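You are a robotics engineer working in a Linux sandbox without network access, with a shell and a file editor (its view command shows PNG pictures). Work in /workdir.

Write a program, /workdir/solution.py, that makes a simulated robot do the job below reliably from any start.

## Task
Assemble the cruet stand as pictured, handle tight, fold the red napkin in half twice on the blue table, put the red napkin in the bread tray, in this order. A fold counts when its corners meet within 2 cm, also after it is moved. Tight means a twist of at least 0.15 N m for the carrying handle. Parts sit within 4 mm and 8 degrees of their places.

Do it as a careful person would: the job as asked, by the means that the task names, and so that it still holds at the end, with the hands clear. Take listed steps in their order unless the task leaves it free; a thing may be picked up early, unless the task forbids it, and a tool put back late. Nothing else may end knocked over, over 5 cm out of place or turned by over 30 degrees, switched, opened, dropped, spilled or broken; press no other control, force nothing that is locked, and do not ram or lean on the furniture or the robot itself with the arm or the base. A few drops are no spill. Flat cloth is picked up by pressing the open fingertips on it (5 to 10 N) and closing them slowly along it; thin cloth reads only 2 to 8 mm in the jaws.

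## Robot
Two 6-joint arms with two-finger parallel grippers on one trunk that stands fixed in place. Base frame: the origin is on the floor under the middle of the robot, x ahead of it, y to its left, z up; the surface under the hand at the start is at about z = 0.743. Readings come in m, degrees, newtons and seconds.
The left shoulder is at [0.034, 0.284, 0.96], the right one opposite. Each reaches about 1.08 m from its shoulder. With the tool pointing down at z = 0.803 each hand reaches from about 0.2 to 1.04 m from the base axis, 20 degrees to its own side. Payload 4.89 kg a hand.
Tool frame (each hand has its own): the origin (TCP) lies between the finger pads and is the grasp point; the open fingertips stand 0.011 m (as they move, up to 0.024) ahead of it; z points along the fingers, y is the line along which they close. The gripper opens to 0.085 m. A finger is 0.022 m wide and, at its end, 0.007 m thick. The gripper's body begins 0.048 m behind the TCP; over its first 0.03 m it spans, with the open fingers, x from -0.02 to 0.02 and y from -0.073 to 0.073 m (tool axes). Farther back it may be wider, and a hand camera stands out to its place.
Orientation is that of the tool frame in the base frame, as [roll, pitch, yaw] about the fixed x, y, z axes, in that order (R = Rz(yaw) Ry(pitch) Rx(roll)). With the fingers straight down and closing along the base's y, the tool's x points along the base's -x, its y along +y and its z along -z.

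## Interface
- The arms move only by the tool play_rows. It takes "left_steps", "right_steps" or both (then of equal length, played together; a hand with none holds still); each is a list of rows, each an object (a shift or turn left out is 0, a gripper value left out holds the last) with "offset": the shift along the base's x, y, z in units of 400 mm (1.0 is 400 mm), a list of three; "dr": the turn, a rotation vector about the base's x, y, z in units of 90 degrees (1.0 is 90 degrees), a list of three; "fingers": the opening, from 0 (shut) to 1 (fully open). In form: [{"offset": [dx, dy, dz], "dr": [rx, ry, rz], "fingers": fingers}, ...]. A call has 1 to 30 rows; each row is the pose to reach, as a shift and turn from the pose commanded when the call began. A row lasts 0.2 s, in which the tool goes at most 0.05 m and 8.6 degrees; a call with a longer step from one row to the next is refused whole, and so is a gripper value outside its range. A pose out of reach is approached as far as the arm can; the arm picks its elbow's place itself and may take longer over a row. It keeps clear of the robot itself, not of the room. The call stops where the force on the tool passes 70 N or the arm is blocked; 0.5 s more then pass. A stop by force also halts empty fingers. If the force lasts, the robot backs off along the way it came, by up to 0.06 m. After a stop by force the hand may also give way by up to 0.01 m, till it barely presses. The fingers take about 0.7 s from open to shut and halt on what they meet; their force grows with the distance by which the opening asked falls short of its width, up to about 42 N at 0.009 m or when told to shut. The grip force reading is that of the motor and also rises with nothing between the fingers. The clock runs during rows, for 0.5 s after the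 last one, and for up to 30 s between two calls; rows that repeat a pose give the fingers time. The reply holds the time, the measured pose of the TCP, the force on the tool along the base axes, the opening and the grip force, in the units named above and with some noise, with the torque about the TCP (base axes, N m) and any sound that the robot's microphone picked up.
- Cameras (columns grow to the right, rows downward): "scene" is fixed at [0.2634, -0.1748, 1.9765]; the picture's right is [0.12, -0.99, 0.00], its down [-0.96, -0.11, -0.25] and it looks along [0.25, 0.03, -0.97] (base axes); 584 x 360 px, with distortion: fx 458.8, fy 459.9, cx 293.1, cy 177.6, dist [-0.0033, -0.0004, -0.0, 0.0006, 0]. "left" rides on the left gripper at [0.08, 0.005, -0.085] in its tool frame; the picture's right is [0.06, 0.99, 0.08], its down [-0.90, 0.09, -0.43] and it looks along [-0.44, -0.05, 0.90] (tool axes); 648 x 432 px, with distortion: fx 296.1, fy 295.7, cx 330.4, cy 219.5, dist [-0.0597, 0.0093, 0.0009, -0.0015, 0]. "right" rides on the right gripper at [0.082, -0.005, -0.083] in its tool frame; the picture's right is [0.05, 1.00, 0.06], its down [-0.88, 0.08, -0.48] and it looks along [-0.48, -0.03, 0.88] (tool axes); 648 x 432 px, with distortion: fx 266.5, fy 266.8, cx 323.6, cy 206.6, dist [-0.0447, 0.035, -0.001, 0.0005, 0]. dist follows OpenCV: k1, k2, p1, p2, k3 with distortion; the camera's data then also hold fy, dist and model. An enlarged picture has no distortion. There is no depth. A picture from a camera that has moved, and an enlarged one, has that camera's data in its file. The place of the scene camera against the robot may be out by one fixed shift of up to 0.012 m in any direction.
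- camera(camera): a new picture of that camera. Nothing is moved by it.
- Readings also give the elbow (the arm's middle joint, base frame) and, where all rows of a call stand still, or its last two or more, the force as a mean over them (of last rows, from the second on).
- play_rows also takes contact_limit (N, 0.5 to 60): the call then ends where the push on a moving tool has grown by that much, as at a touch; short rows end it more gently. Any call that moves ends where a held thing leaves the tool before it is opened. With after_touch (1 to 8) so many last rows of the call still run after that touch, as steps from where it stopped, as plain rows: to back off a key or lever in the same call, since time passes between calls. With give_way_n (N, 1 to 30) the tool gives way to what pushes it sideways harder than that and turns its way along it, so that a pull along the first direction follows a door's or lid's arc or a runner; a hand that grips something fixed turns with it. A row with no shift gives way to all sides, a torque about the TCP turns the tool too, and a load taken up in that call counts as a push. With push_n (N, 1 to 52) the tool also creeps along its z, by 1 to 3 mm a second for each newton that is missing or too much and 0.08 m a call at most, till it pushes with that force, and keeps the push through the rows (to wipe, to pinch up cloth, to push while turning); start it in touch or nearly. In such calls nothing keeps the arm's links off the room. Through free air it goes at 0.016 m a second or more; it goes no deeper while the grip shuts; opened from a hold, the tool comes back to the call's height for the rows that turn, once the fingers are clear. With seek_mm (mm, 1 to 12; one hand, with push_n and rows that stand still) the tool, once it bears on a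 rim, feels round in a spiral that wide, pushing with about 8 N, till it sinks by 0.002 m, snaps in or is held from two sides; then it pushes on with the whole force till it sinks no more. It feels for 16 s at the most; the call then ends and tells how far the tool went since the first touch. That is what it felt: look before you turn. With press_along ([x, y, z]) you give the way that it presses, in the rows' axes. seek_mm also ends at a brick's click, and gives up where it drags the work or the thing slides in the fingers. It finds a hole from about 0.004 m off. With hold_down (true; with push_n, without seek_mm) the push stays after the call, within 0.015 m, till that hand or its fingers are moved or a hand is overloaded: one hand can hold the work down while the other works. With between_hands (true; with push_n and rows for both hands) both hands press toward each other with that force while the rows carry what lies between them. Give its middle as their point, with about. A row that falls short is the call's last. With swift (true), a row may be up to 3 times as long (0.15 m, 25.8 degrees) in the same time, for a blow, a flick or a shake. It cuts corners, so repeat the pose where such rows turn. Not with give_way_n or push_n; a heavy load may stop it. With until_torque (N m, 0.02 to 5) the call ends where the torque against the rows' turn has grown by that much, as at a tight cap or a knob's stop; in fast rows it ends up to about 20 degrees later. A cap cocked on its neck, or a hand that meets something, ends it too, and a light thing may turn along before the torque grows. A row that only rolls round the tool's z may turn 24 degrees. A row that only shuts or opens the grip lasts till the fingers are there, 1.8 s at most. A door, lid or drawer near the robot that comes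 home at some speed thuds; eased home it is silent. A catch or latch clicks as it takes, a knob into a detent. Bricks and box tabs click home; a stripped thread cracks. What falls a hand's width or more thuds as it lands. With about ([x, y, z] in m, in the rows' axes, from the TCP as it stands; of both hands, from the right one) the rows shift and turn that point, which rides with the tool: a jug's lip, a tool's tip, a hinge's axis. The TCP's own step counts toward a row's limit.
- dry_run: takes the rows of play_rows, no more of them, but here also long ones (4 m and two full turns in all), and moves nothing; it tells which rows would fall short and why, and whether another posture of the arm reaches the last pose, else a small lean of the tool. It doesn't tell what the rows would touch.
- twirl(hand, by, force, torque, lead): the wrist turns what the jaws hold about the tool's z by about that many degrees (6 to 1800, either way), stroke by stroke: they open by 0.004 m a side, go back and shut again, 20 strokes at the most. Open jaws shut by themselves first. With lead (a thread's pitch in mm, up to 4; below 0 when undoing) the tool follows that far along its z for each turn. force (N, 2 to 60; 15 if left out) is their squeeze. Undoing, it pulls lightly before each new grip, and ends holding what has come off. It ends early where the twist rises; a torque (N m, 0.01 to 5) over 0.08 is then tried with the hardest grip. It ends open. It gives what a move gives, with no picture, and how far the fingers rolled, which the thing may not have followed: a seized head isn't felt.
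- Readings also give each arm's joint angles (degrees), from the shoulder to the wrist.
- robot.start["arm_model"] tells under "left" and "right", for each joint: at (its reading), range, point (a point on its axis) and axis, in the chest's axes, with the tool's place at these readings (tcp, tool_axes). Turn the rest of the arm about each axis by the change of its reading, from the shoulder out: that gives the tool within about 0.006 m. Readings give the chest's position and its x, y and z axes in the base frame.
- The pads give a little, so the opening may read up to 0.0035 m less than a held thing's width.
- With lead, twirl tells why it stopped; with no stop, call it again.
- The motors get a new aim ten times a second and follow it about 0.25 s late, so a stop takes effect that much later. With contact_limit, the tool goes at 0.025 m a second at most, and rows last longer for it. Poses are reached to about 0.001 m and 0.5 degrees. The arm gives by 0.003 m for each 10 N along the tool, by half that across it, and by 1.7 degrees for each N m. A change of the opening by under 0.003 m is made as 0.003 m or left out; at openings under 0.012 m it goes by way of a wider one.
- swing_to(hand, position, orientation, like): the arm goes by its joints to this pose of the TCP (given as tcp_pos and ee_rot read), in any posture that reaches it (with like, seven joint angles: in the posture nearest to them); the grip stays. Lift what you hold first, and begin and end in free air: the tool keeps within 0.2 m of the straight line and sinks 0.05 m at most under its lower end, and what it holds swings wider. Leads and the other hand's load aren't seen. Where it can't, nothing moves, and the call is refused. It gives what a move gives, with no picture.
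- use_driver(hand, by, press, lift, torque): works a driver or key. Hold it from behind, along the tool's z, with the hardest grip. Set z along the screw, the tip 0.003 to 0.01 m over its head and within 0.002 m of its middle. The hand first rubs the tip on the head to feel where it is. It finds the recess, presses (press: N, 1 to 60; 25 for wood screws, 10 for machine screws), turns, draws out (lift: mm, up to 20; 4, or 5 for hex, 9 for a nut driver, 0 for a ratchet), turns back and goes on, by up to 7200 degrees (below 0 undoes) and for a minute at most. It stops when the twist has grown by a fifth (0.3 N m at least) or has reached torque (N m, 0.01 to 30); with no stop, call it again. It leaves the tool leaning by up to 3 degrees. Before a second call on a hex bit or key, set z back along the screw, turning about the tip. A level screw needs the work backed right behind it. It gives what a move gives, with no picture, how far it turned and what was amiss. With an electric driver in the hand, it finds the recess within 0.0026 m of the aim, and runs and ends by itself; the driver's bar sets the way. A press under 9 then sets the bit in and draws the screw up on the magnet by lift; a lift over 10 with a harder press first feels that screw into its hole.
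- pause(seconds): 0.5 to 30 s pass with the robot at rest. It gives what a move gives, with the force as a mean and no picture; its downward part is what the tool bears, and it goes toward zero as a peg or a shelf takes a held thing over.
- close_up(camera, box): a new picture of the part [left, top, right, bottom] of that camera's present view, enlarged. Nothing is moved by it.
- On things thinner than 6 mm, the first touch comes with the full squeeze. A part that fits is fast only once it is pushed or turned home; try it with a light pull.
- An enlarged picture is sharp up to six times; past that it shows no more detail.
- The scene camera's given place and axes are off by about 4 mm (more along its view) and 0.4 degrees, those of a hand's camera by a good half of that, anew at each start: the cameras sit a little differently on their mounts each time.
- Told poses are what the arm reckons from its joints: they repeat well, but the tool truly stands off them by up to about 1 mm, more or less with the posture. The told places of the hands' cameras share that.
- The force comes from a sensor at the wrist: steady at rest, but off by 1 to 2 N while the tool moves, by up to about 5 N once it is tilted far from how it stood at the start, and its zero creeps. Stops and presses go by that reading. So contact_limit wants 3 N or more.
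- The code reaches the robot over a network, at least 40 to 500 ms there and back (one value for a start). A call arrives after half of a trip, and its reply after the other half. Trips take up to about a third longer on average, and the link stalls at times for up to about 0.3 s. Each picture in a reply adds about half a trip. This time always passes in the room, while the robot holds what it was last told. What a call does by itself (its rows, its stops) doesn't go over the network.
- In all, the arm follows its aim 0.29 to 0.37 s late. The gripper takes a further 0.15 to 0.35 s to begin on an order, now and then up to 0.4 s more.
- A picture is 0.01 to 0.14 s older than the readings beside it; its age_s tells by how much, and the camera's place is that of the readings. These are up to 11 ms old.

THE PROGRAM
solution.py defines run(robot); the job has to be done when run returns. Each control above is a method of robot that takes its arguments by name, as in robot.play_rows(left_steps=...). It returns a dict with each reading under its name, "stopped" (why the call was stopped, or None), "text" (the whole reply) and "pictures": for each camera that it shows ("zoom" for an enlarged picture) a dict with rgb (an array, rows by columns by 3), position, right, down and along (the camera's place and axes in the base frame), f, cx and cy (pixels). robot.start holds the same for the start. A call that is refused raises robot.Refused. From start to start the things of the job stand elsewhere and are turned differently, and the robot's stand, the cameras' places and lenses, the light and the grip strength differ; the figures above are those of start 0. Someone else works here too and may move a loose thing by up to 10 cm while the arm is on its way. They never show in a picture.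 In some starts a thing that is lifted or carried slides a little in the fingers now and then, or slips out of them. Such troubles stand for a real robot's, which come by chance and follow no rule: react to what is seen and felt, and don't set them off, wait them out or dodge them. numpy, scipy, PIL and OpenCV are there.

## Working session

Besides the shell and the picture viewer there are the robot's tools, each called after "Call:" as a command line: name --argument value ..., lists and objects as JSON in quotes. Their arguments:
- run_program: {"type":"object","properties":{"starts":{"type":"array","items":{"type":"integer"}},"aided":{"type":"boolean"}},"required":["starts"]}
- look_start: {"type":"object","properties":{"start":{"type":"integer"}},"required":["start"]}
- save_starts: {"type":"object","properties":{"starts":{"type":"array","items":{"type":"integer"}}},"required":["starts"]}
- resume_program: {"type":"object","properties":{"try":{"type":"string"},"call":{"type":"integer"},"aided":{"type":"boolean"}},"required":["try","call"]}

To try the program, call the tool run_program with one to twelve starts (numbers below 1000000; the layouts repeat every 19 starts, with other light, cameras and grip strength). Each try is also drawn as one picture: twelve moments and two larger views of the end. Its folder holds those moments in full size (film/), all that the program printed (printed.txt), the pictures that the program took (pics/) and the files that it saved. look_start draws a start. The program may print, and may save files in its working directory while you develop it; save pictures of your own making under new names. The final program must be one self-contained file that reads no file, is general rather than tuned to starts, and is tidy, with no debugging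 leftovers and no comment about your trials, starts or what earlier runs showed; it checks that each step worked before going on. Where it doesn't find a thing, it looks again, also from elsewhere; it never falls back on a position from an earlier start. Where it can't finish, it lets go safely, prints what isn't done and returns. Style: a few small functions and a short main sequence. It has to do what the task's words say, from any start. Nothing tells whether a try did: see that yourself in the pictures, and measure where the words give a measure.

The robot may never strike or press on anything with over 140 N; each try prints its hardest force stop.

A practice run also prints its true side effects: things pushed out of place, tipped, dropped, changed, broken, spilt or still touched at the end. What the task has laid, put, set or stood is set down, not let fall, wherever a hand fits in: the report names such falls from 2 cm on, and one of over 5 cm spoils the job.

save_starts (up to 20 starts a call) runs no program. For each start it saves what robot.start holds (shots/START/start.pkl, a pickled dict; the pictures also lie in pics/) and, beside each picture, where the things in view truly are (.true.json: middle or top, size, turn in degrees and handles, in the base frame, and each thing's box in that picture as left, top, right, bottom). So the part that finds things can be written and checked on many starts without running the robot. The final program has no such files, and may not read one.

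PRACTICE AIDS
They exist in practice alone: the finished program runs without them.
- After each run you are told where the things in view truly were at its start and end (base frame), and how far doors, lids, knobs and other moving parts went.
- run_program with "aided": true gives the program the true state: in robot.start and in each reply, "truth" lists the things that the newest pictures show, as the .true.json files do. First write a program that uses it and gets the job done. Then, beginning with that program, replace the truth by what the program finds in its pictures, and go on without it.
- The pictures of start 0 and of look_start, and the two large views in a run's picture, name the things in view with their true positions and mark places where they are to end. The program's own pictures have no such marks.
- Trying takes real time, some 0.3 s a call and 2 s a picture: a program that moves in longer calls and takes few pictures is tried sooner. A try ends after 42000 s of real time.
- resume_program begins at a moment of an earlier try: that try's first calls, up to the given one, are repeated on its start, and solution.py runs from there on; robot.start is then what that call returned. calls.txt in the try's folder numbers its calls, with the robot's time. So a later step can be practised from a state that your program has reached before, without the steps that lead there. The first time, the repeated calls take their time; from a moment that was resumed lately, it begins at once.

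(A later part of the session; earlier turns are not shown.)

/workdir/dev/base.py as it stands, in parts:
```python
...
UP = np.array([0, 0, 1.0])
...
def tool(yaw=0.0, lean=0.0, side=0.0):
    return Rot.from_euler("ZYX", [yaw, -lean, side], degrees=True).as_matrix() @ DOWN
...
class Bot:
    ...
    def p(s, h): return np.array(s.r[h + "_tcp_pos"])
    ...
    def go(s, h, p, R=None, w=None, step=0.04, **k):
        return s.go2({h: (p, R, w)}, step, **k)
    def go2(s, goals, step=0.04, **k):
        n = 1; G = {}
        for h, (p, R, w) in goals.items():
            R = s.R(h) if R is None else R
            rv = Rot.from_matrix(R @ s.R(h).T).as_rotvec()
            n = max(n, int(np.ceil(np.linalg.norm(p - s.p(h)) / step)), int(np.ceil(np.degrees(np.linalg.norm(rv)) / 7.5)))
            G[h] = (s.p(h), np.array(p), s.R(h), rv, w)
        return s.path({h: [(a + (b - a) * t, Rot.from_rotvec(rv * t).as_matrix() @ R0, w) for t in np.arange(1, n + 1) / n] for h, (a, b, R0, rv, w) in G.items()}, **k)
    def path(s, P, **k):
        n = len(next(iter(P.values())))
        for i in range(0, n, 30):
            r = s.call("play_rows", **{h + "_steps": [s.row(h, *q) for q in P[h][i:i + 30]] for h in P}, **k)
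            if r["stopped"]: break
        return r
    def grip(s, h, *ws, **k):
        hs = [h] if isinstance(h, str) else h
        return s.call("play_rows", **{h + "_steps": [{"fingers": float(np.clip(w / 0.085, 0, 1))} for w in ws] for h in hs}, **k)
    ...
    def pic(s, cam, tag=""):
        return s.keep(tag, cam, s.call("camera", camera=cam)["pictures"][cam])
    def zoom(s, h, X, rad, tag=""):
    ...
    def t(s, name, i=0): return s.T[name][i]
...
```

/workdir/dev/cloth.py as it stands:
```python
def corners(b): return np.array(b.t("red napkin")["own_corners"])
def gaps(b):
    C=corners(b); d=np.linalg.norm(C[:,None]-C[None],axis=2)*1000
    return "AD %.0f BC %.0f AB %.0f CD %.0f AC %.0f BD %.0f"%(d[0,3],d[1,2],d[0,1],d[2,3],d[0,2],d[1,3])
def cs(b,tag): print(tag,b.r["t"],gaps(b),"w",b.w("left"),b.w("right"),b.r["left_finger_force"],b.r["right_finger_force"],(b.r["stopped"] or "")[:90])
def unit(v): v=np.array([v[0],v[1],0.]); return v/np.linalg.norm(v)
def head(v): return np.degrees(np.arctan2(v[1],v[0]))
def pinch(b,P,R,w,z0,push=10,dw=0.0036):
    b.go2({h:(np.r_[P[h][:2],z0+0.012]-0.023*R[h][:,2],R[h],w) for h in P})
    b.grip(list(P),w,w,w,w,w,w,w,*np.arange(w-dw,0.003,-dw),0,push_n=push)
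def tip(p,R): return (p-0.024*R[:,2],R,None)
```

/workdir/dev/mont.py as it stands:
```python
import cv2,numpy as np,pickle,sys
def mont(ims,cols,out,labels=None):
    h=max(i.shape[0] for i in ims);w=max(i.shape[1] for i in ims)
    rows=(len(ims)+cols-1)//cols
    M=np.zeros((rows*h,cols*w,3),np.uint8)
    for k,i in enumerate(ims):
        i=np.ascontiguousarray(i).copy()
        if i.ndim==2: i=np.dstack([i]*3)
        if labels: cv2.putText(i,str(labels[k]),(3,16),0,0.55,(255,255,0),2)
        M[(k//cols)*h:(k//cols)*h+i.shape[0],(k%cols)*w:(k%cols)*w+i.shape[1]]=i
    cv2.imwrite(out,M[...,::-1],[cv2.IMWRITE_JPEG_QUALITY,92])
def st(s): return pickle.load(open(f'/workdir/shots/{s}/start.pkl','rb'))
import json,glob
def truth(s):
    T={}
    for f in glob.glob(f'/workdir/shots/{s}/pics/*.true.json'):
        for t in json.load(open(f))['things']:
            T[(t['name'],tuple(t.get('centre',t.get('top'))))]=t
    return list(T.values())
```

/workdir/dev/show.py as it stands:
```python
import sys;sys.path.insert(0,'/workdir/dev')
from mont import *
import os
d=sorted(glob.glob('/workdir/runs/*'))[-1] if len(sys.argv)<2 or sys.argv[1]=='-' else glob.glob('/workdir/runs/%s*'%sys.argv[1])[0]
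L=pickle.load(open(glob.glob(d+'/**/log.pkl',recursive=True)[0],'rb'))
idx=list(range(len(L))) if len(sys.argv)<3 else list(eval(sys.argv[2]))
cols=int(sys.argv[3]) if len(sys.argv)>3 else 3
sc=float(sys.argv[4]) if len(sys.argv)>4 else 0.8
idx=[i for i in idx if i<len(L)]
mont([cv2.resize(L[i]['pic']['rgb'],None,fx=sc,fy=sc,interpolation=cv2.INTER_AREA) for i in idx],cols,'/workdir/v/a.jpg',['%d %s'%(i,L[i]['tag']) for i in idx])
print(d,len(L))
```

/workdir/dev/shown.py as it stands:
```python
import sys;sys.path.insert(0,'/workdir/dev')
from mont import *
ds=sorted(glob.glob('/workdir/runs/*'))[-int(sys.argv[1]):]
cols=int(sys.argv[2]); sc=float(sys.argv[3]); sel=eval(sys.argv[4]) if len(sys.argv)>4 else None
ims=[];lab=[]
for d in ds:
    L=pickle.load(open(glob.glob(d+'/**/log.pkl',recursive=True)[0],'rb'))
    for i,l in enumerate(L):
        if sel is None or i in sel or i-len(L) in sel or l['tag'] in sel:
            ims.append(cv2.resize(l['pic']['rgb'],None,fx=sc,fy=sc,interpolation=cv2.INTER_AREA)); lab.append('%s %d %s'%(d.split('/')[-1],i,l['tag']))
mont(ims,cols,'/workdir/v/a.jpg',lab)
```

Call:
run_program --starts '[2,5,9,7]' --aided true

```text
start 2: the program ran to its end; ended at 81 s after 31 calls; force stops 0; side effects: none; picture: runs/011_start2/film.png
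truly, at the start (base frame, m): cruet stand middle [0.687, 0.37, 0.769], turned -83.0 degrees; oil cruet middle [0.705, 0.52, 0.798], turned 128.0 degrees; vinegar cruet middle [0.489, 0.51, 0.798], turned 34.0 degrees; salt pot middle [0.565, 0.426, 0.776], turned -132.0 degrees; paprika pot middle [0.548, 0.283, 0.776], turned 109.0 degrees; cork stopper middle [0.488, 0.265, 0.761], turned 48.0 degrees; cork stopper middle [0.562, 0.523, 0.761], turned 104.0 degrees; carrying handle middle [0.631, 0.531, 0.814], turned -127.0 degrees; red napkin middle [0.599, 0.043, 0.75], its own corners [[0.414, 0.189, 0.75], [0.454, -0.131, 0.75], [0.775, -0.097, 0.75], [0.735, 0.223, 0.75]], 100% lying open; blue table top [0.686, 0.08, 0.749], turned -87.0 degrees; bread tray inside top [0.628, -0.26, 0.754], turned -73.0 degrees; bread tray middle [0.628, -0.26, 0.762], turned -73.0 degrees
truly, at the end (base frame, m): cruet stand middle [0.687, 0.37, 0.769], turned -83.0 degrees; oil cruet middle [0.705, 0.52, 0.798], turned 128.0 degrees; vinegar cruet middle [0.489, 0.51, 0.798], turned 34.0 degrees; salt pot middle [0.565, 0.426, 0.776], turned -132.0 degrees; paprika pot middle [0.548, 0.283, 0.776], turned 109.0 degrees; cork stopper middle [0.488, 0.265, 0.761], turned 48.0 degrees; cork stopper middle [0.562, 0.523, 0.761], turned 104.0 degrees; carrying handle middle [0.631, 0.531, 0.814], turned -127.0 degrees; red napkin middle [0.63, -0.246, 0.768], its own corners [[0.61, -0.189, 0.773], [0.625, -0.13, 0.772], [0.643, -0.143, 0.755], [0.65, -0.195, 0.774]], 23% lying open; blue table top [0.686, 0.08, 0.749], turned -87.0 degrees; bread tray inside top [0.628, -0.26, 0.754], turned -73.0 degrees; bread tray middle [0.628, -0.26, 0.762], turned -73.0 degrees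; cruet leaflet middle [0.873, 0.37, 0.881], turned -87.0 degrees
pinched 16.4 AD 281 BC 283 AB 324 CD 323 AC 433 BD 424 w 0.002 0.002 16.4 29.1 
lifted 19.0 AD 24 BC 4 AB 323 CD 319 AC 326 BD 317 w 0.002 0.002 16.7 28.0 
left 26.2 AD 16 BC 10 AB 324 CD 322 AC 333 BD 313 w 0.04 0.04 0.0 0.2 
turned 29.6 AD 16 BC 10 AB 324 CD 322 AC 333 BD 313 w 0.04 0.04 0.1 0.1 
pinched 42.5 AD 23 BC 13 AB 292 CD 269 AC 288 BD 273 w 0.0073 0.0025 9.0 35.7 
lifted 45.3 AD 43 BC 47 AB 39 CD 22 AC 38 BD 66 w 0.0015 0.0025 36.1 35.8 
laid 49.2 AD 55 BC 63 AB 35 CD 12 AC 58 BD 67 w 0.0015 0.0027 36.2 36.4 
left 52.4 AD 55 BC 63 AB 35 CD 12 AC 58 BD 66 w 0.0395 0.0395 0.1 0.1 
pinched 64.6 AD 56 BC 64 AB 32 CD 7 AC 63 BD 59 w 0.0395 0.002 0.1 24.0 
lifted 68.0 AD 25 BC 31 AB 82 CD 98 AC 107 BD 77 w 0.0395 0.002 0.0 23.7 
laid 75.5 AD 40 BC 28 AB 61 CD 56 AC 60 BD 69 w 0.0395 0.002 0.1 23.3 
end 80.3 AD 40 BC 28 AB 61 CD 56 AC 59 BD 70 w 0.0395 0.0853 0.1 0.1

start 5: the program ran to its end; ended at 81 s after 31 calls; force stops 0; side effects: none; picture: runs/011_start5/film.png
truly, at the start (base frame, m): cruet stand middle [0.75, 0.205, 0.767], turned -96.0 degrees; oil cruet middle [0.78, 0.426, 0.794], turned -137.0 degrees; vinegar cruet middle [0.63, 0.343, 0.794], turned 48.0 degrees; salt pot middle [0.553, 0.254, 0.774], turned -87.0 degrees; paprika pot middle [0.619, 0.266, 0.774], turned 90.0 degrees; cork stopper middle [0.628, 0.167, 0.76], turned 133.0 degrees; cork stopper middle [0.554, 0.151, 0.76], turned 64.0 degrees; carrying handle middle [0.73, 0.335, 0.808], turned -51.0 degrees; red napkin middle [0.632, -0.091, 0.75], its own corners [[0.447, 0.056, 0.75], [0.486, -0.265, 0.75], [0.808, -0.232, 0.75], [0.768, 0.089, 0.75]], 100% lying open; blue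 table top [0.746, -0.065, 0.749], turned -89.0 degrees; bread tray inside top [0.589, -0.397, 0.754], turned -87.0 degrees; bread tray middle [0.589, -0.397, 0.762], turned -87.0 degrees; red tape gun middle [0.617, 0.566, 0.778], turned 42.0 degrees
truly, at the end (base frame, m): cruet stand middle [0.75, 0.205, 0.767], turned -96.0 degrees; oil cruet middle [0.78, 0.426, 0.794], turned -137.0 degrees; vinegar cruet middle [0.63, 0.343, 0.794], turned 48.0 degrees; salt pot middle [0.553, 0.254, 0.774], turned -87.0 degrees; paprika pot middle [0.619, 0.266, 0.774], turned 90.0 degrees; cork stopper middle [0.628, 0.167, 0.76], turned 133.0 degrees; cork stopper middle [0.554, 0.151, 0.76], turned 64.0 degrees; carrying handle middle [0.73, 0.335, 0.808], turned -51.0 degrees; red napkin middle [0.603, -0.326, 0.766], its own corners [[0.659, -0.167, 0.75], [0.655, -0.275, 0.75], [0.646, -0.382, 0.755], [0.612, -0.397, 0.761]], 28% lying open; blue table top [0.746, -0.065, 0.749], turned -89.0 degrees; bread tray inside top [0.589, -0.397, 0.754], turned -87.0 degrees; bread tray middle [0.589, -0.397, 0.762], turned -87.0 degrees; red tape gun middle [0.617, 0.566, 0.778], turned 42.0 degrees
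pinched 12.5 AD 278 BC 285 AB 324 CD 323 AC 433 BD 424 w 0.002 0.002 27.4 28.1 
lifted 15.1 AD 23 BC 6 AB 323 CD 317 AC 328 BD 312 w 0.0016 0.002 26.8 27.4 
left 22.6 AD 9 BC 7 AB 324 CD 322 AC 330 BD 315 w 0.0398 0.0402 0.0 0.1 
turned 26.1 AD 9 BC 7 AB 324 CD 322 AC 330 BD 315 w 0.0398 0.0402 0.0 0.1 
pinched 40.1 AD 14 BC 10 AB 288 CD 270 AC 283 BD 275 w 0.0016 0.0023 38.9 9.5 
lifted 42.9 AD 98 BC 111 AB 108 CD 12 AC 90 BD 123 w 0.0016 0.002 38.8 6.7 
laid 46.8 AD 150 BC 87 AB 104 CD 16 AC 143 BD 102 w 0.0016 0.002 39.1 7.9 
left 50.0 AD 149 BC 88 AB 107 CD 16 AC 144 BD 102 w 0.0398 0.0402 0.1 0.0 
pinched 64.2 AD 167 BC 91 AB 106 CD 19 AC 149 BD 109 w 0.0398 0.0039 0.1 0.7 stopped in row 20 (right hand): the held thing left the tool; the commanded pose is now th
lifted 67.6 AD 202 BC 132 AB 112 CD 80 AC 229 BD 136 w 0.0398 0.0023 0.1 0.9 
laid 75.1 AD 236 BC 108 AB 108 CD 38 AC 216 BD 131 w 0.0398 0.0023 0.1 1.0 
end 80.3 AD 235 BC 107 AB 108 CD 38 AC 215 BD 130 w 0.0398 0.0846 0.0 0.0

start 9: the program crashed; ended at 46 s after 16 calls; force stops 0; side effects: red napkin is still touched; picture: runs/011_start9/film.png
truly, at the start (base frame, m): cruet stand middle [0.83, 0.075, 0.75], turned -95.0 degrees; oil cruet middle [0.664, 0.243, 0.777], turned -141.0 degrees; vinegar cruet middle [0.879, 0.33, 0.777], turned 54.0 degrees; salt pot middle [0.653, 0.345, 0.757], turned 57.0 degrees; paprika pot middle [0.633, 0.146, 0.757], turned 168.0 degrees; cork stopper middle [0.581, 0.061, 0.743], turned 173.0 degrees; cork stopper middle [0.627, 0.057, 0.743], turned -141.0 degrees; carrying handle middle [0.785, 0.281, 0.791], turned -88.0 degrees; red napkin middle [0.743, -0.179, 0.732], its own corners [[0.583, -0.005, 0.733], [0.571, -0.328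, 0.733], [0.894, -0.346, 0.733], [0.906, -0.023, 0.733]], 100% lying open; blue table top [0.825, -0.15, 0.732], turned -93.0 degrees; bread tray inside top [0.755, -0.467, 0.737], turned -94.0 degrees; red tape gun middle [0.779, 0.474, 0.761], turned -4.0 degrees; bread tray middle [0.755, -0.467, 0.745], turned -94.0 degrees
truly, at the end (base frame, m): cruet stand middle [0.83, 0.075, 0.75], turned -95.0 degrees; oil cruet middle [0.664, 0.243, 0.777], turned -141.0 degrees; vinegar cruet middle [0.879, 0.33, 0.777], turned 54.0 degrees; salt pot middle [0.653, 0.345, 0.757], turned 57.0 degrees; paprika pot middle [0.633, 0.146, 0.757], turned 168.0 degrees; cork stopper middle [0.581, 0.061, 0.743], turned 173.0 degrees; cork stopper middle [0.627, 0.057, 0.743], turned -141.0 degrees; carrying handle middle [0.785, 0.281, 0.791], turned -88.0 degrees; red napkin middle [0.65, -0.148, 0.742], its own corners [[0.703, 0.0, 0.733], [0.687, -0.292, 0.733], [0.692, -0.302, 0.734], [0.754, -0.031, 0.733]], 41% lying open; blue table top [0.825, -0.15, 0.732], turned -93.0 degrees; bread tray inside top [0.755, -0.467, 0.737], turned -94.0 degrees; cruet leaflet middle [1.022, 0.003, 0.855], turned -94.0 degrees; bread tray middle [0.755, -0.467, 0.745], turned -94.0 degrees
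pinched 14.9 AD 278 BC 284 AB 323 CD 323 AC 432 BD 424 w 0.002 0.002 15.9 21.6 
lifted 17.6 AD 41 BC 17 AB 323 CD 318 AC 339 BD 301 w 0.002 0.002 15.4 22.0 
left 24.9 AD 59 BC 25 AB 325 CD 323 AC 350 BD 298 w 0.04 0.04 0.0 0.1 
turned 28.4 AD 59 BC 25 AB 325 CD 323 AC 350 BD 298 w 0.04 0.04 0.0 0.1 
pinched 44.2 AD 61 BC 11 AB 301 CD 279 AC 310 BD 271 w 0.0072 0.002 6.2 40.0 
lifted 45.6 AD 60 BC 11 AB 292 CD 278 AC 302 BD 269 w 0.0 0.002 27.2 39.7 stopped in row 4 (left hand): the held thing left the tool; the commanded pose is now the 
Traceback (most recent call last):
  File "solution.py", line 84, in run
    try: main(b)
         ~~~~^^^
  File "solution.py", line 119, in main
    b.path({h:[tip(P[h]+(0.1-0.185*t)*v+[0,0,0.17-0.157*t],R[h]) for t in np.linspace(0,1,15)[1:]] for h in P}); cs(b,"laid")
    ~~~~~~^^^^^^^^^^^^^^^^^^^^^^^^^^^^^^^^^^^^^^^^^^^^^^^^^^^^^^^^^^^^^^^^^^^^^^^^^^^^^^^^^^^^^^^^^^^^^^^^^^^^^
  File "solution.py", line 57, in path
    r = s.call("play_rows", **{h + "_steps": [s.row(h, *q) for q in P[h][i:i + 30]] for h in P}, **k)
  File "solution.py", line 33, in call
    r = getattr(s.robot, name)(**k); s.note(r); return r
Refused: row 1 steps farther than a row can; nothing moved

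start 7: the program ran to its end; ended at 77 s after 31 calls; force stops 0; side effects: none; picture: runs/011_start7/film.png
truly, at the start (base frame, m): cruet stand middle [0.879, 0.213, 0.77], turned -95.0 degrees; oil cruet middle [0.639, 0.426, 0.802], turned 56.0 degrees; vinegar cruet middle [0.648, 0.195, 0.802], turned -62.0 degrees; salt pot middle [0.686, 0.3, 0.779], turned 144.0 degrees; paprika pot middle [0.71, 0.382, 0.779], turned 122.0 degrees; cork stopper middle [0.809, 0.386, 0.762], turned -115.0 degrees; cork stopper middle [0.77, 0.244, 0.762], turned 107.0 degrees; carrying handle middle [0.859, 0.344, 0.819], turned -97.0 degrees; red napkin middle [0.798, -0.083, 0.75], its own corners [[0.628, 0.081, 0.75], [0.635, -0.242, 0.75], [0.959, -0.241, 0.75], [0.951, 0.082, 0.75]], 100% lying open; blue table top [0.879, -0.045, 0.75], turned -91.0 degrees; bread tray inside top [0.845, -0.403, 0.755], turned -75.0 degrees
truly, at the end (base frame, m): cruet stand middle [0.879, 0.213, 0.77], turned -95.0 degrees; oil cruet middle [0.639, 0.426, 0.802], turned 56.0 degrees; vinegar cruet middle [0.648, 0.195, 0.802], turned -62.0 degrees; salt pot middle [0.686, 0.3, 0.779], turned 144.0 degrees; paprika pot middle [0.71, 0.382, 0.779], turned 122.0 degrees; cork stopper middle [0.809, 0.386, 0.762], turned -115.0 degrees; cork stopper middle [0.77, 0.244, 0.762], turned 107.0 degrees; carrying handle middle [0.859, 0.344, 0.819], turned -97.0 degrees; red napkin middle [0.858, -0.34, 0.765], its own corners [[0.933, -0.179, 0.751], [0.844, -0.364, 0.755], [0.914, -0.486, 0.755], [0.932, -0.189, 0.752]], 46% lying open; blue table top [0.879, -0.045, 0.75], turned -91.0 degrees; bread tray inside top [0.845, -0.403, 0.755], turned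 -75.0 degrees; bread tray middle [0.845, -0.403, 0.762], turned -75.0 degrees
pinched 13.8 AD 278 BC 285 AB 323 CD 324 AC 435 BD 423 w 0.0016 0.002 43.9 43.6 
lifted 16.4 AD 15 BC 13 AB 322 CD 321 AC 327 BD 317 w 0.0016 0.0016 43.2 43.4 
left 23.6 AD 6 BC 7 AB 323 CD 323 AC 329 BD 317 w 0.0396 0.0396 0.1 0.1 
turned 27.4 AD 6 BC 7 AB 323 CD 323 AC 329 BD 317 w 0.0396 0.0396 0.1 0.1 
pinched 35.2 AD 6 BC 7 AB 323 CD 323 AC 329 BD 317 w 0.0 0.0 34.7 35.7 
lifted 38.4 AD 6 BC 7 AB 323 CD 323 AC 329 BD 317 w 0.0 0.0 35.1 35.7 
laid 39.6 AD 6 BC 7 AB 323 CD 323 AC 329 BD 317 w 0.0 0.0 34.5 35.5 
left 42.2 AD 6 BC 7 AB 323 CD 323 AC 329 BD 317 w 0.04 0.04 0.1 0.1 
pinched 61.0 AD 10 BC 7 AB 323 CD 320 AC 330 BD 313 w 0.04 0.0036 0.1 4.7 
lifted 64.4 AD 9 BC 48 AB 193 CD 227 AC 234 BD 188 w 0.04 0.002 0.1 44.1 
laid 71.6 AD 10 BC 139 AB 206 CD 298 AC 308 BD 197 w 0.04 0.002 0.1 43.6 
end 76.6 AD 10 BC 141 AB 205 CD 298 AC 308 BD 196 w 0.04 0.0852 0.0 0.0
```

```bash
cd /workdir; python3 dev/shown.py 4 5 0.55 "[1,2,3,4,5]"
```

```text
(no output)
```

View /workdir/v/a.jpg

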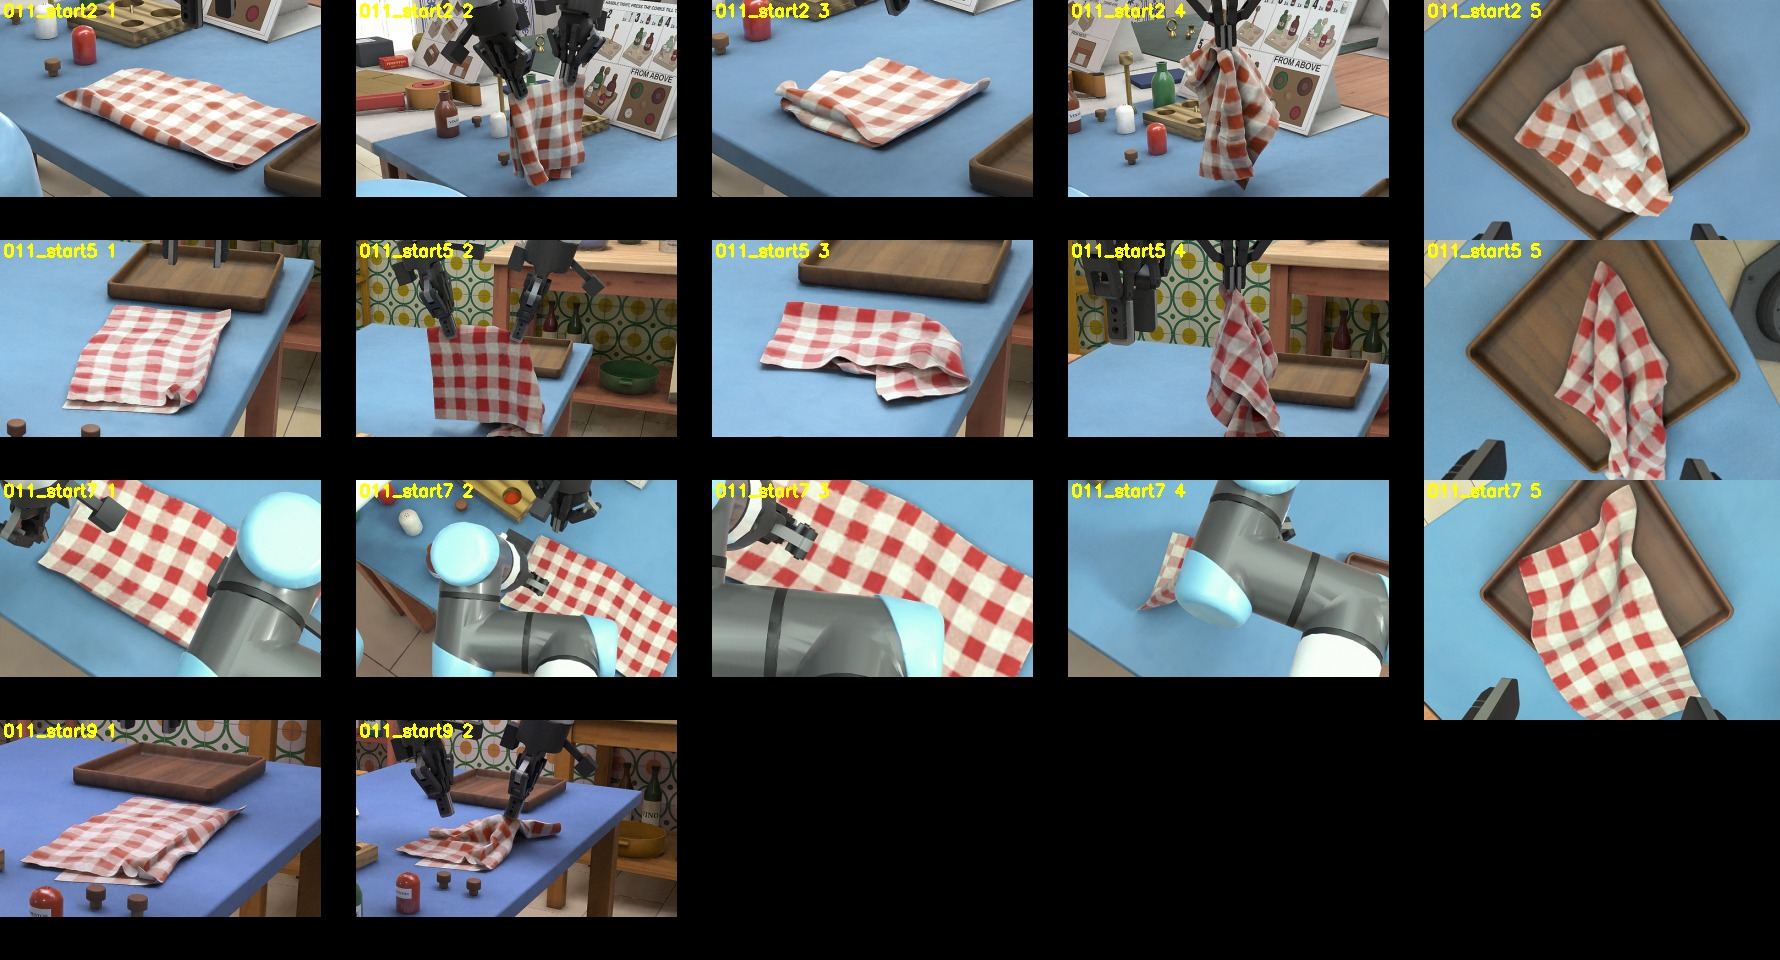

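```bash
cd /workdir; cat > dev/e4.py <<'E'
def main(b):
    b.pic("scene")
    z0=b.t("blue table")["top"][2]; h="left"
    b.go("right",np.array([0.45,-0.4,z0+0.3]),tool(0))
    w,push,dw=0.05,8,0.0036
    C=corners(b); C[:,2]=z0; A,B,Cc,D=C
    v=unit(A-B+D-Cc); u=np.cross(v,UP)
    P=(A+D)/2-0.045*u-0.02*v; R=tool(head(u)-90)
    b.go(h,P+[0,0,0.17],R,w);b.go(h,P+[0,0,0.17],R,w); b.go(h,P+[0,0,0.027],R,w)
    b.grip(h,w,w,w,w,w,w,w,push_n=push)
    for part in (np.arange(w-dw,0.028,-dw),np.arange(0.025,0.013,-dw),[0.0105,0.007,0.0035,0,0]):
        b.grip(h,*part,push_n=push,hold_down=True); cs(b,"pinch"); print(b.p(h)[2]-z0)
        b.zoom("scene",P+[0,0,0.015],0.04); b.zoom(h,P+[0,0,0.015],0.035)
    for dz in (0.05,0.10):
        b.go(h,P+[0,0,dz],R,step=0.005); cs(b,"lift")
        b.zoom("scene",b.p(h)-[0,0,0.02],0.04); b.zoom(h,b.p(h)-[0,0,0.015],0.035)
E
cat dev/base.py dev/cloth.py dev/e4.py > solution.py
```

```text
(no output)
```

Call:
resume_program --try "runs/009_start5" --call 9 --aided true

```text
start 5: the program ran to its end; ended at 55 s after 23 calls; force stops 0; side effects: red napkin is still touched; picture: runs/012_start5/film.png
truly, at the start (base frame, m): cruet stand middle [0.75, 0.205, 0.767], turned -96.0 degrees; oil cruet middle [0.78, 0.426, 0.794], turned -137.0 degrees; vinegar cruet middle [0.63, 0.343, 0.794], turned 48.0 degrees; salt pot middle [0.553, 0.254, 0.774], turned -87.0 degrees; paprika pot middle [0.619, 0.266, 0.774], turned 90.0 degrees; cork stopper middle [0.628, 0.167, 0.76], turned 133.0 degrees; cork stopper middle [0.554, 0.151, 0.76], turned 64.0 degrees; carrying handle middle [0.73, 0.335, 0.808], turned -51.0 degrees; red napkin middle [0.632, -0.091, 0.75], its own corners [[0.447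, 0.056, 0.75], [0.486, -0.265, 0.75], [0.808, -0.232, 0.75], [0.768, 0.089, 0.75]], 100% lying open; blue table top [0.746, -0.065, 0.749], turned -89.0 degrees; bread tray inside top [0.589, -0.397, 0.754], turned -87.0 degrees; bread tray middle [0.589, -0.397, 0.762], turned -87.0 degrees; red tape gun middle [0.617, 0.566, 0.778], turned 42.0 degrees
truly, at the end (base frame, m): cruet stand middle [0.75, 0.205, 0.767], turned -96.0 degrees; oil cruet middle [0.78, 0.426, 0.794], turned -137.0 degrees; vinegar cruet middle [0.63, 0.343, 0.794], turned 48.0 degrees; salt pot middle [0.553, 0.254, 0.774], turned -87.0 degrees; paprika pot middle [0.619, 0.266, 0.774], turned 90.0 degrees; cork stopper middle [0.628, 0.167, 0.76], turned 133.0 degrees; cork stopper middle [0.554, 0.151, 0.76], turned 64.0 degrees; carrying handle middle [0.73, 0.335, 0.808], turned -51.0 degrees; red napkin middle [0.536, -0.087, 0.763], its own corners [[0.592, 0.083, 0.75], [0.624, -0.236, 0.75], [0.641, -0.218, 0.75], [0.539, 0.063, 0.792]], 47% lying open; blue table top [0.746, -0.065, 0.749], turned -89.0 degrees; bread tray inside top [0.589, -0.397, 0.754], turned -87.0 degrees; bread tray middle [0.589, -0.397, 0.762], turned -87.0 degrees; cruet leaflet middle [0.943, 0.2, 0.881], turned -87.0 degrees
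pinch 42.3 AD 6 BC 6 AB 322 CD 321 AC 327 BD 316 w 0.025 0.0402 2.8 0.0 
0.027000000000000024
pinch 45.7 AD 11 BC 6 AB 322 CD 320 AC 326 BD 317 w 0.0129 0.0402 2.2 0.1 
0.02739999999999998
pinch 49.0 AD 12 BC 6 AB 322 CD 319 AC 325 BD 316 w 0.002 0.0402 38.9 0.0 
0.027200000000000002
lift 51.4 AD 24 BC 7 AB 323 CD 319 AC 324 BD 317 w 0.002 0.0402 38.9 0.1 
lift 54.9 AD 71 BC 25 AB 321 CD 302 AC 305 BD 314 w 0.002 0.0402 39.0 0.1
```

```bash
cd /workdir; python3 dev/show.py - "[i for i in range(len(L)) if 'dist' not in L[i]['pic']]" 4 0.7
```

```text
/workdir/runs/012_start5 13
```

View /workdir/v/a.jpg

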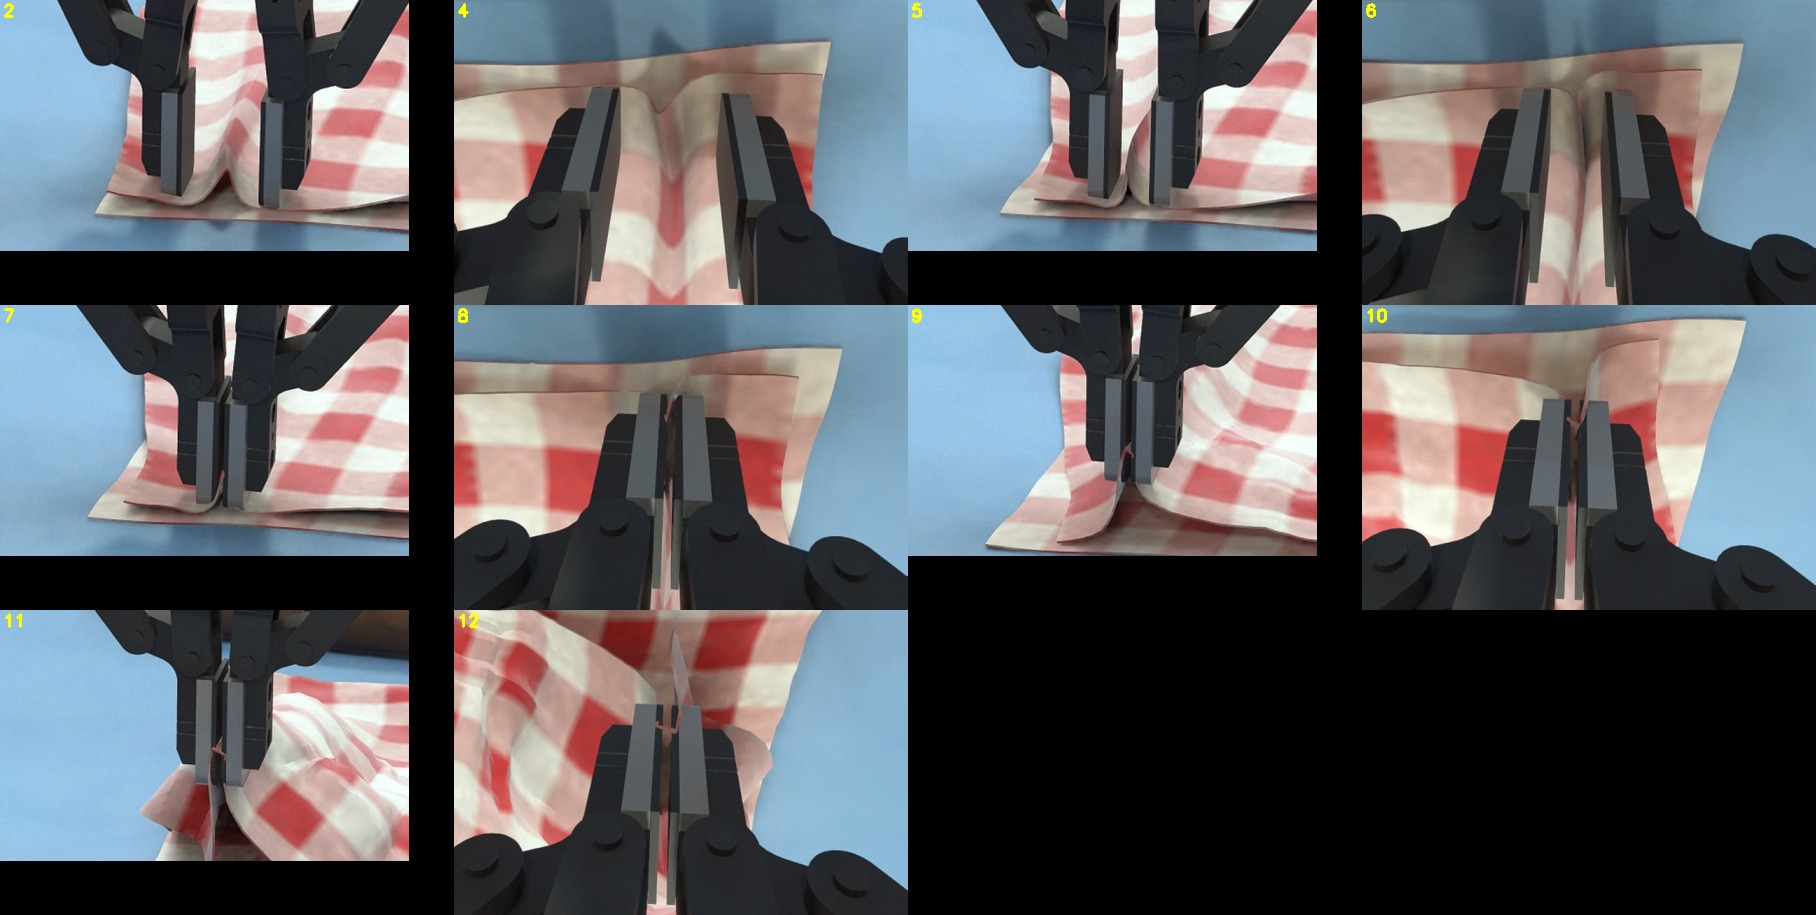

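```bash
cd /workdir; cat > dev/e4.py <<'E'
def main(b):
    b.pic("scene")
    z0=b.t("blue table")["top"][2]; h="left"
    b.go("right",np.array([0.45,-0.4,z0+0.3]),tool(0))
    for h,sg,w,push,dw in (("left",1,0.05,25,0.0036),("right",-1,0.05,25,0.06)):
        C=corners(b); C[:,2]=z0; A,B,Cc,D=C
        v=unit(A-B+D-Cc); u=np.cross(v,UP)
        P=((A+D)/2 if sg>0 else (B+Cc)/2)-0.045*u-0.02*v*sg; R=tool(head(u)-90*sg)
        b.go(h,P+[0,0,0.17],tool(0),w);b.go(h,P+[0,0,0.07],R,w); b.go(h,P+[0,0,0.027],R,w)
        b.grip(h,w,w,w,w,w,w,w,*np.arange(w-dw,0.003,-dw),0,0,0,push_n=push); cs(b,"pinch"); print(b.p(h)[2]-z0)
        b.zoom("scene",P+[0,0,0.015],0.04); b.zoom(h,P+[0,0,0.015],0.035)
        b.go(h,P+[0,0,0.08],R,step=0.01); cs(b,"lift")
        b.zoom("scene",b.p(h)-[0,0,0.02],0.04); b.zoom(h,b.p(h)-[0,0,0.015],0.035)
E
cat dev/base.py dev/cloth.py dev/e4.py > solution.py
```

```text
(no output)
```

Call:
resume_program --try "runs/009_start5" --call 9 --aided true

```text
start 5: the program ran to its end; ended at 67 s after 23 calls; force stops 0; side effects: red napkin is still touched; picture: runs/013_start5/film.png
truly, at the start (base frame, m): cruet stand middle [0.75, 0.205, 0.767], turned -96.0 degrees; oil cruet middle [0.78, 0.426, 0.794], turned -137.0 degrees; vinegar cruet middle [0.63, 0.343, 0.794], turned 48.0 degrees; salt pot middle [0.553, 0.254, 0.774], turned -87.0 degrees; paprika pot middle [0.619, 0.266, 0.774], turned 90.0 degrees; cork stopper middle [0.628, 0.167, 0.76], turned 133.0 degrees; cork stopper middle [0.554, 0.151, 0.76], turned 64.0 degrees; carrying handle middle [0.73, 0.335, 0.808], turned -51.0 degrees; red napkin middle [0.632, -0.091, 0.75], its own corners [[0.447, 0.056, 0.75], [0.486, -0.265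, 0.75], [0.808, -0.232, 0.75], [0.768, 0.089, 0.75]], 100% lying open; blue table top [0.746, -0.065, 0.749], turned -89.0 degrees; bread tray inside top [0.589, -0.397, 0.754], turned -87.0 degrees; bread tray middle [0.589, -0.397, 0.762], turned -87.0 degrees; red tape gun middle [0.617, 0.566, 0.778], turned 42.0 degrees
truly, at the end (base frame, m): cruet stand middle [0.75, 0.205, 0.767], turned -96.0 degrees; oil cruet middle [0.78, 0.426, 0.794], turned -137.0 degrees; vinegar cruet middle [0.63, 0.343, 0.794], turned 48.0 degrees; salt pot middle [0.553, 0.254, 0.774], turned -87.0 degrees; paprika pot middle [0.619, 0.266, 0.774], turned 90.0 degrees; cork stopper middle [0.628, 0.167, 0.76], turned 133.0 degrees; cork stopper middle [0.554, 0.151, 0.76], turned 64.0 degrees; carrying handle middle [0.73, 0.335, 0.808], turned -51.0 degrees; red napkin middle [0.538, -0.093, 0.761], its own corners [[0.596, 0.074, 0.751], [0.607, -0.239, 0.75], [0.597, -0.242, 0.768], [0.545, 0.062, 0.763]], 42% lying open; blue table top [0.746, -0.065, 0.749], turned -89.0 degrees; bread tray inside top [0.589, -0.397, 0.754], turned -87.0 degrees; bread tray middle [0.589, -0.397, 0.762], turned -87.0 degrees; cruet leaflet middle [0.943, 0.2, 0.881], turned -87.0 degrees
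pinch 48.8 AD 11 BC 6 AB 318 CD 315 AC 321 BD 311 w 0.002 0.0402 18.4 0.2 
0.026900000000000035
lift 51.8 AD 49 BC 12 AB 320 CD 309 AC 316 BD 312 w 0.002 0.0402 17.9 0.0 
pinch 63.8 AD 54 BC 12 AB 318 CD 307 AC 313 BD 311 w 0.002 0.002 18.0 39.4 
0.026100000000000012
lift 66.5 AD 54 BC 21 AB 313 CD 308 AC 316 BD 308 w 0.002 0.002 17.7 38.6
```

```bash
cd /workdir; python3 dev/show.py - "[i for i in range(len(L)) if 'dist' not in L[i]['pic']]" 4 0.7
```

```text
/workdir/runs/013_start5 12
```

View /workdir/v/a.jpg

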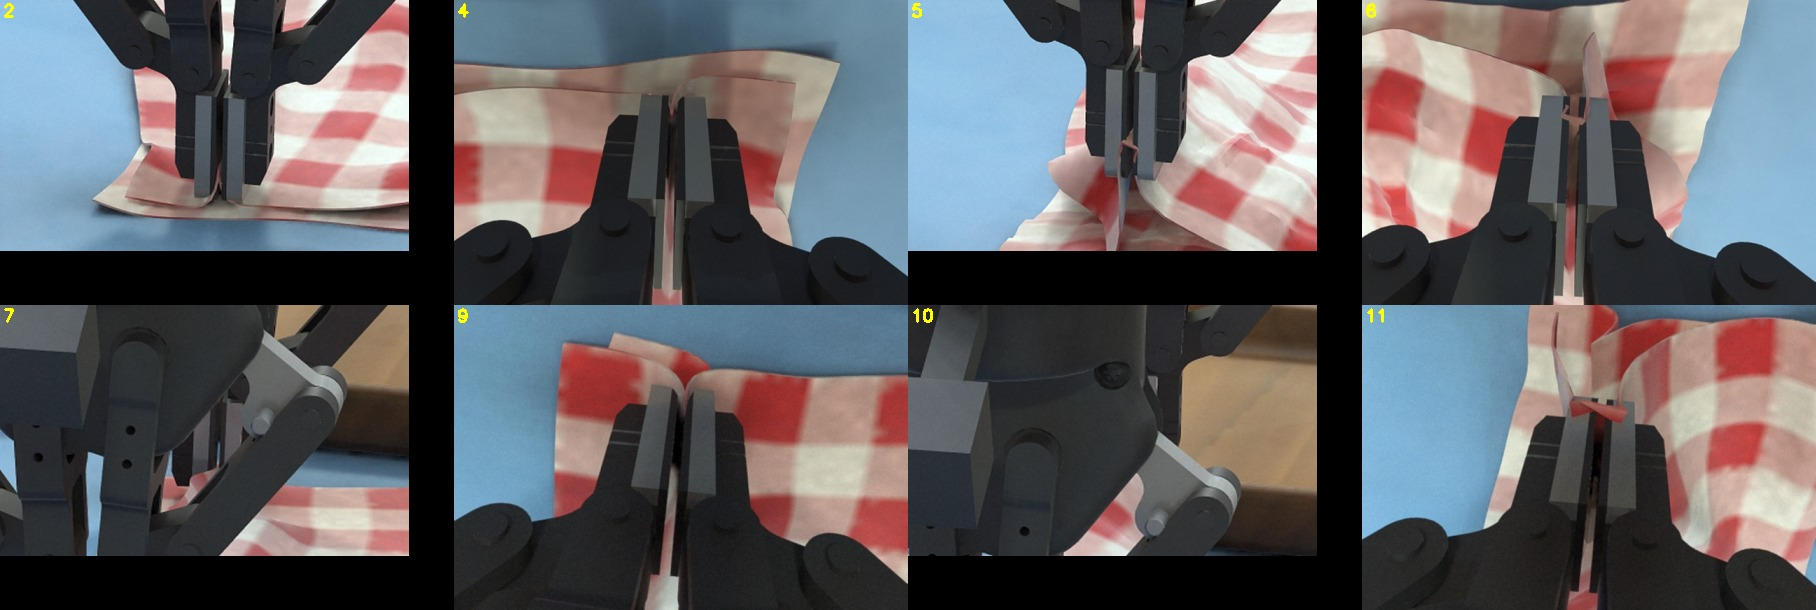

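Call:
save_starts --starts '[24,43,62,81,100]'

```text
shots/24: start.pkl, pics/000_scene.true.json, pics/000_right.true.json, pics/000_left.true.json
shots/43: start.pkl, pics/000_scene.true.json, pics/000_right.true.json, pics/000_left.true.json
shots/62: start.pkl, pics/000_scene.true.json, pics/000_right.true.json, pics/000_left.true.json
shots/81: start.pkl, pics/000_scene.true.json, pics/000_right.true.json, pics/000_left.true.json
shots/100: start.pkl, pics/000_scene.true.json, pics/000_right.true.json, pics/000_left.true.json
```

```bash
cd /workdir; cat > dev/mkid.py <<'E'
import sys;sys.path.insert(0,'/workdir/dev')
from mont import *
import os
ids={int(s):st(s)['left_tcp_pos']+st(s)['right_tcp_pos'] for s in os.listdir('/workdir/shots')}
open('/workdir/dev/ids.py','w').write("IDS=%r\ndef sid(b):\n    q=np.array(b.robot.start['left_tcp_pos']+b.robot.start['right_tcp_pos'])\n    return min(IDS,key=lambda k:np.abs(q-IDS[k]).sum())\n"%ids)
E
python3 dev/mkid.py
cat >> dev/cloth.py <<'E'
def fold1(b,sg=1,shift=0.0):
    z0=b.t("blue table")["top"][2]; C=corners(b); C[:,2]=z0
    w=0.04
    A,B,Cc,D=C
    v=unit(A-B+D-Cc); u=np.cross(v,UP)
    P={"left":(A+D)/2-0.035*v+shift*u,"right":(B+Cc)/2+0.035*v+shift*u}
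    R={"left":tool(head(u)+90),"right":tool(head(u)+90)}
    b.go2({h:(P[h]+[0,0,0.2],R[h],w) for h in P})
    pinch(b,P,R,w,z0,7,0.01)
    x0=0.06 if sg>0 else -0.14
    b.go2({h:tip(P[h]+[0,0,0.17]+x0*u,R[h]) for h in P},step=0.02); cs(b,"lifted")
    b.path({h:[tip(P[h]+(x0-sg*0.19*t)*u+[0,0,0.17-0.16*t],R[h]) for t in np.linspace(0,1,15)[1:]] for h in P})
    b.grip(list(P),0.04)
    b.go2({h:(b.p(h)+[0,0,0.15],R[h],None) for h in P},step=0.03); cs(b,"fold1")
    return z0
E
cat > dev/e4.py <<'E'
V={5:[(0.05,20,0.0036,0,0.022),(0.05,20,0.0036,0.0035,0.022)],
24:[(0.085,10,0.01,0,0.022),(0.05,10,0.0036,0,0.004)],
43:[(0.085,20,0.1,0,0.022),(0.05,10,0.1,0,0.004)],
62:[(0.05,45,0.008,0,0.022),(0.065,5,0.008,0,0.035)]}
def main(b):
    var=V[sid(b)]
    z0=fold1(b,-1)
    for (h,sg),(w,push,dw,fin,ins) in zip((("left",1),("right",-1)),var):
        C=corners(b); C[:,2]=z0; A,B,Cc,D=C
        v=unit(A-B+D-Cc); u=np.cross(v,UP)
        P=(A+B)/2+ins*u+0.06*v*sg; R=tool(head(u))
        print("VAR",w,push,dw,fin,ins,"stagger",((A+B-Cc-D)/2@u).round(4))
        o="left" if h=="right" else "right"
        b.go2({h:(P+[0,0,0.15],R,w),o:(P-0.3*v*sg+[0,0,0.25],R,None)}); b.go(h,P+[0,0,0.027 if w<0.06 else 0.02 if w>0.08 else 0.024],R,w)
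        b.grip(h,*[w]*7,*np.arange(w-dw,fin+0.003,-dw),fin,fin,fin,fin,push_n=push); cs(b,"pinch")
        b.zoom(h,P+[0,0,0.015],0.04)
        b.go(h,P+[0,0,0.11],R,step=0.01); cs(b,"lift")
        b.zoom(h,b.p(h)-[0,0,0.03],0.06)
        b.go(h,P+[0,0,0.035],R,step=0.02); b.grip(h,0.04); b.go(h,P+[0,0,0.12],R)
E
cat dev/base.py dev/ids.py dev/cloth.py dev/e4.py > solution.py
```

```text
(no output)
```

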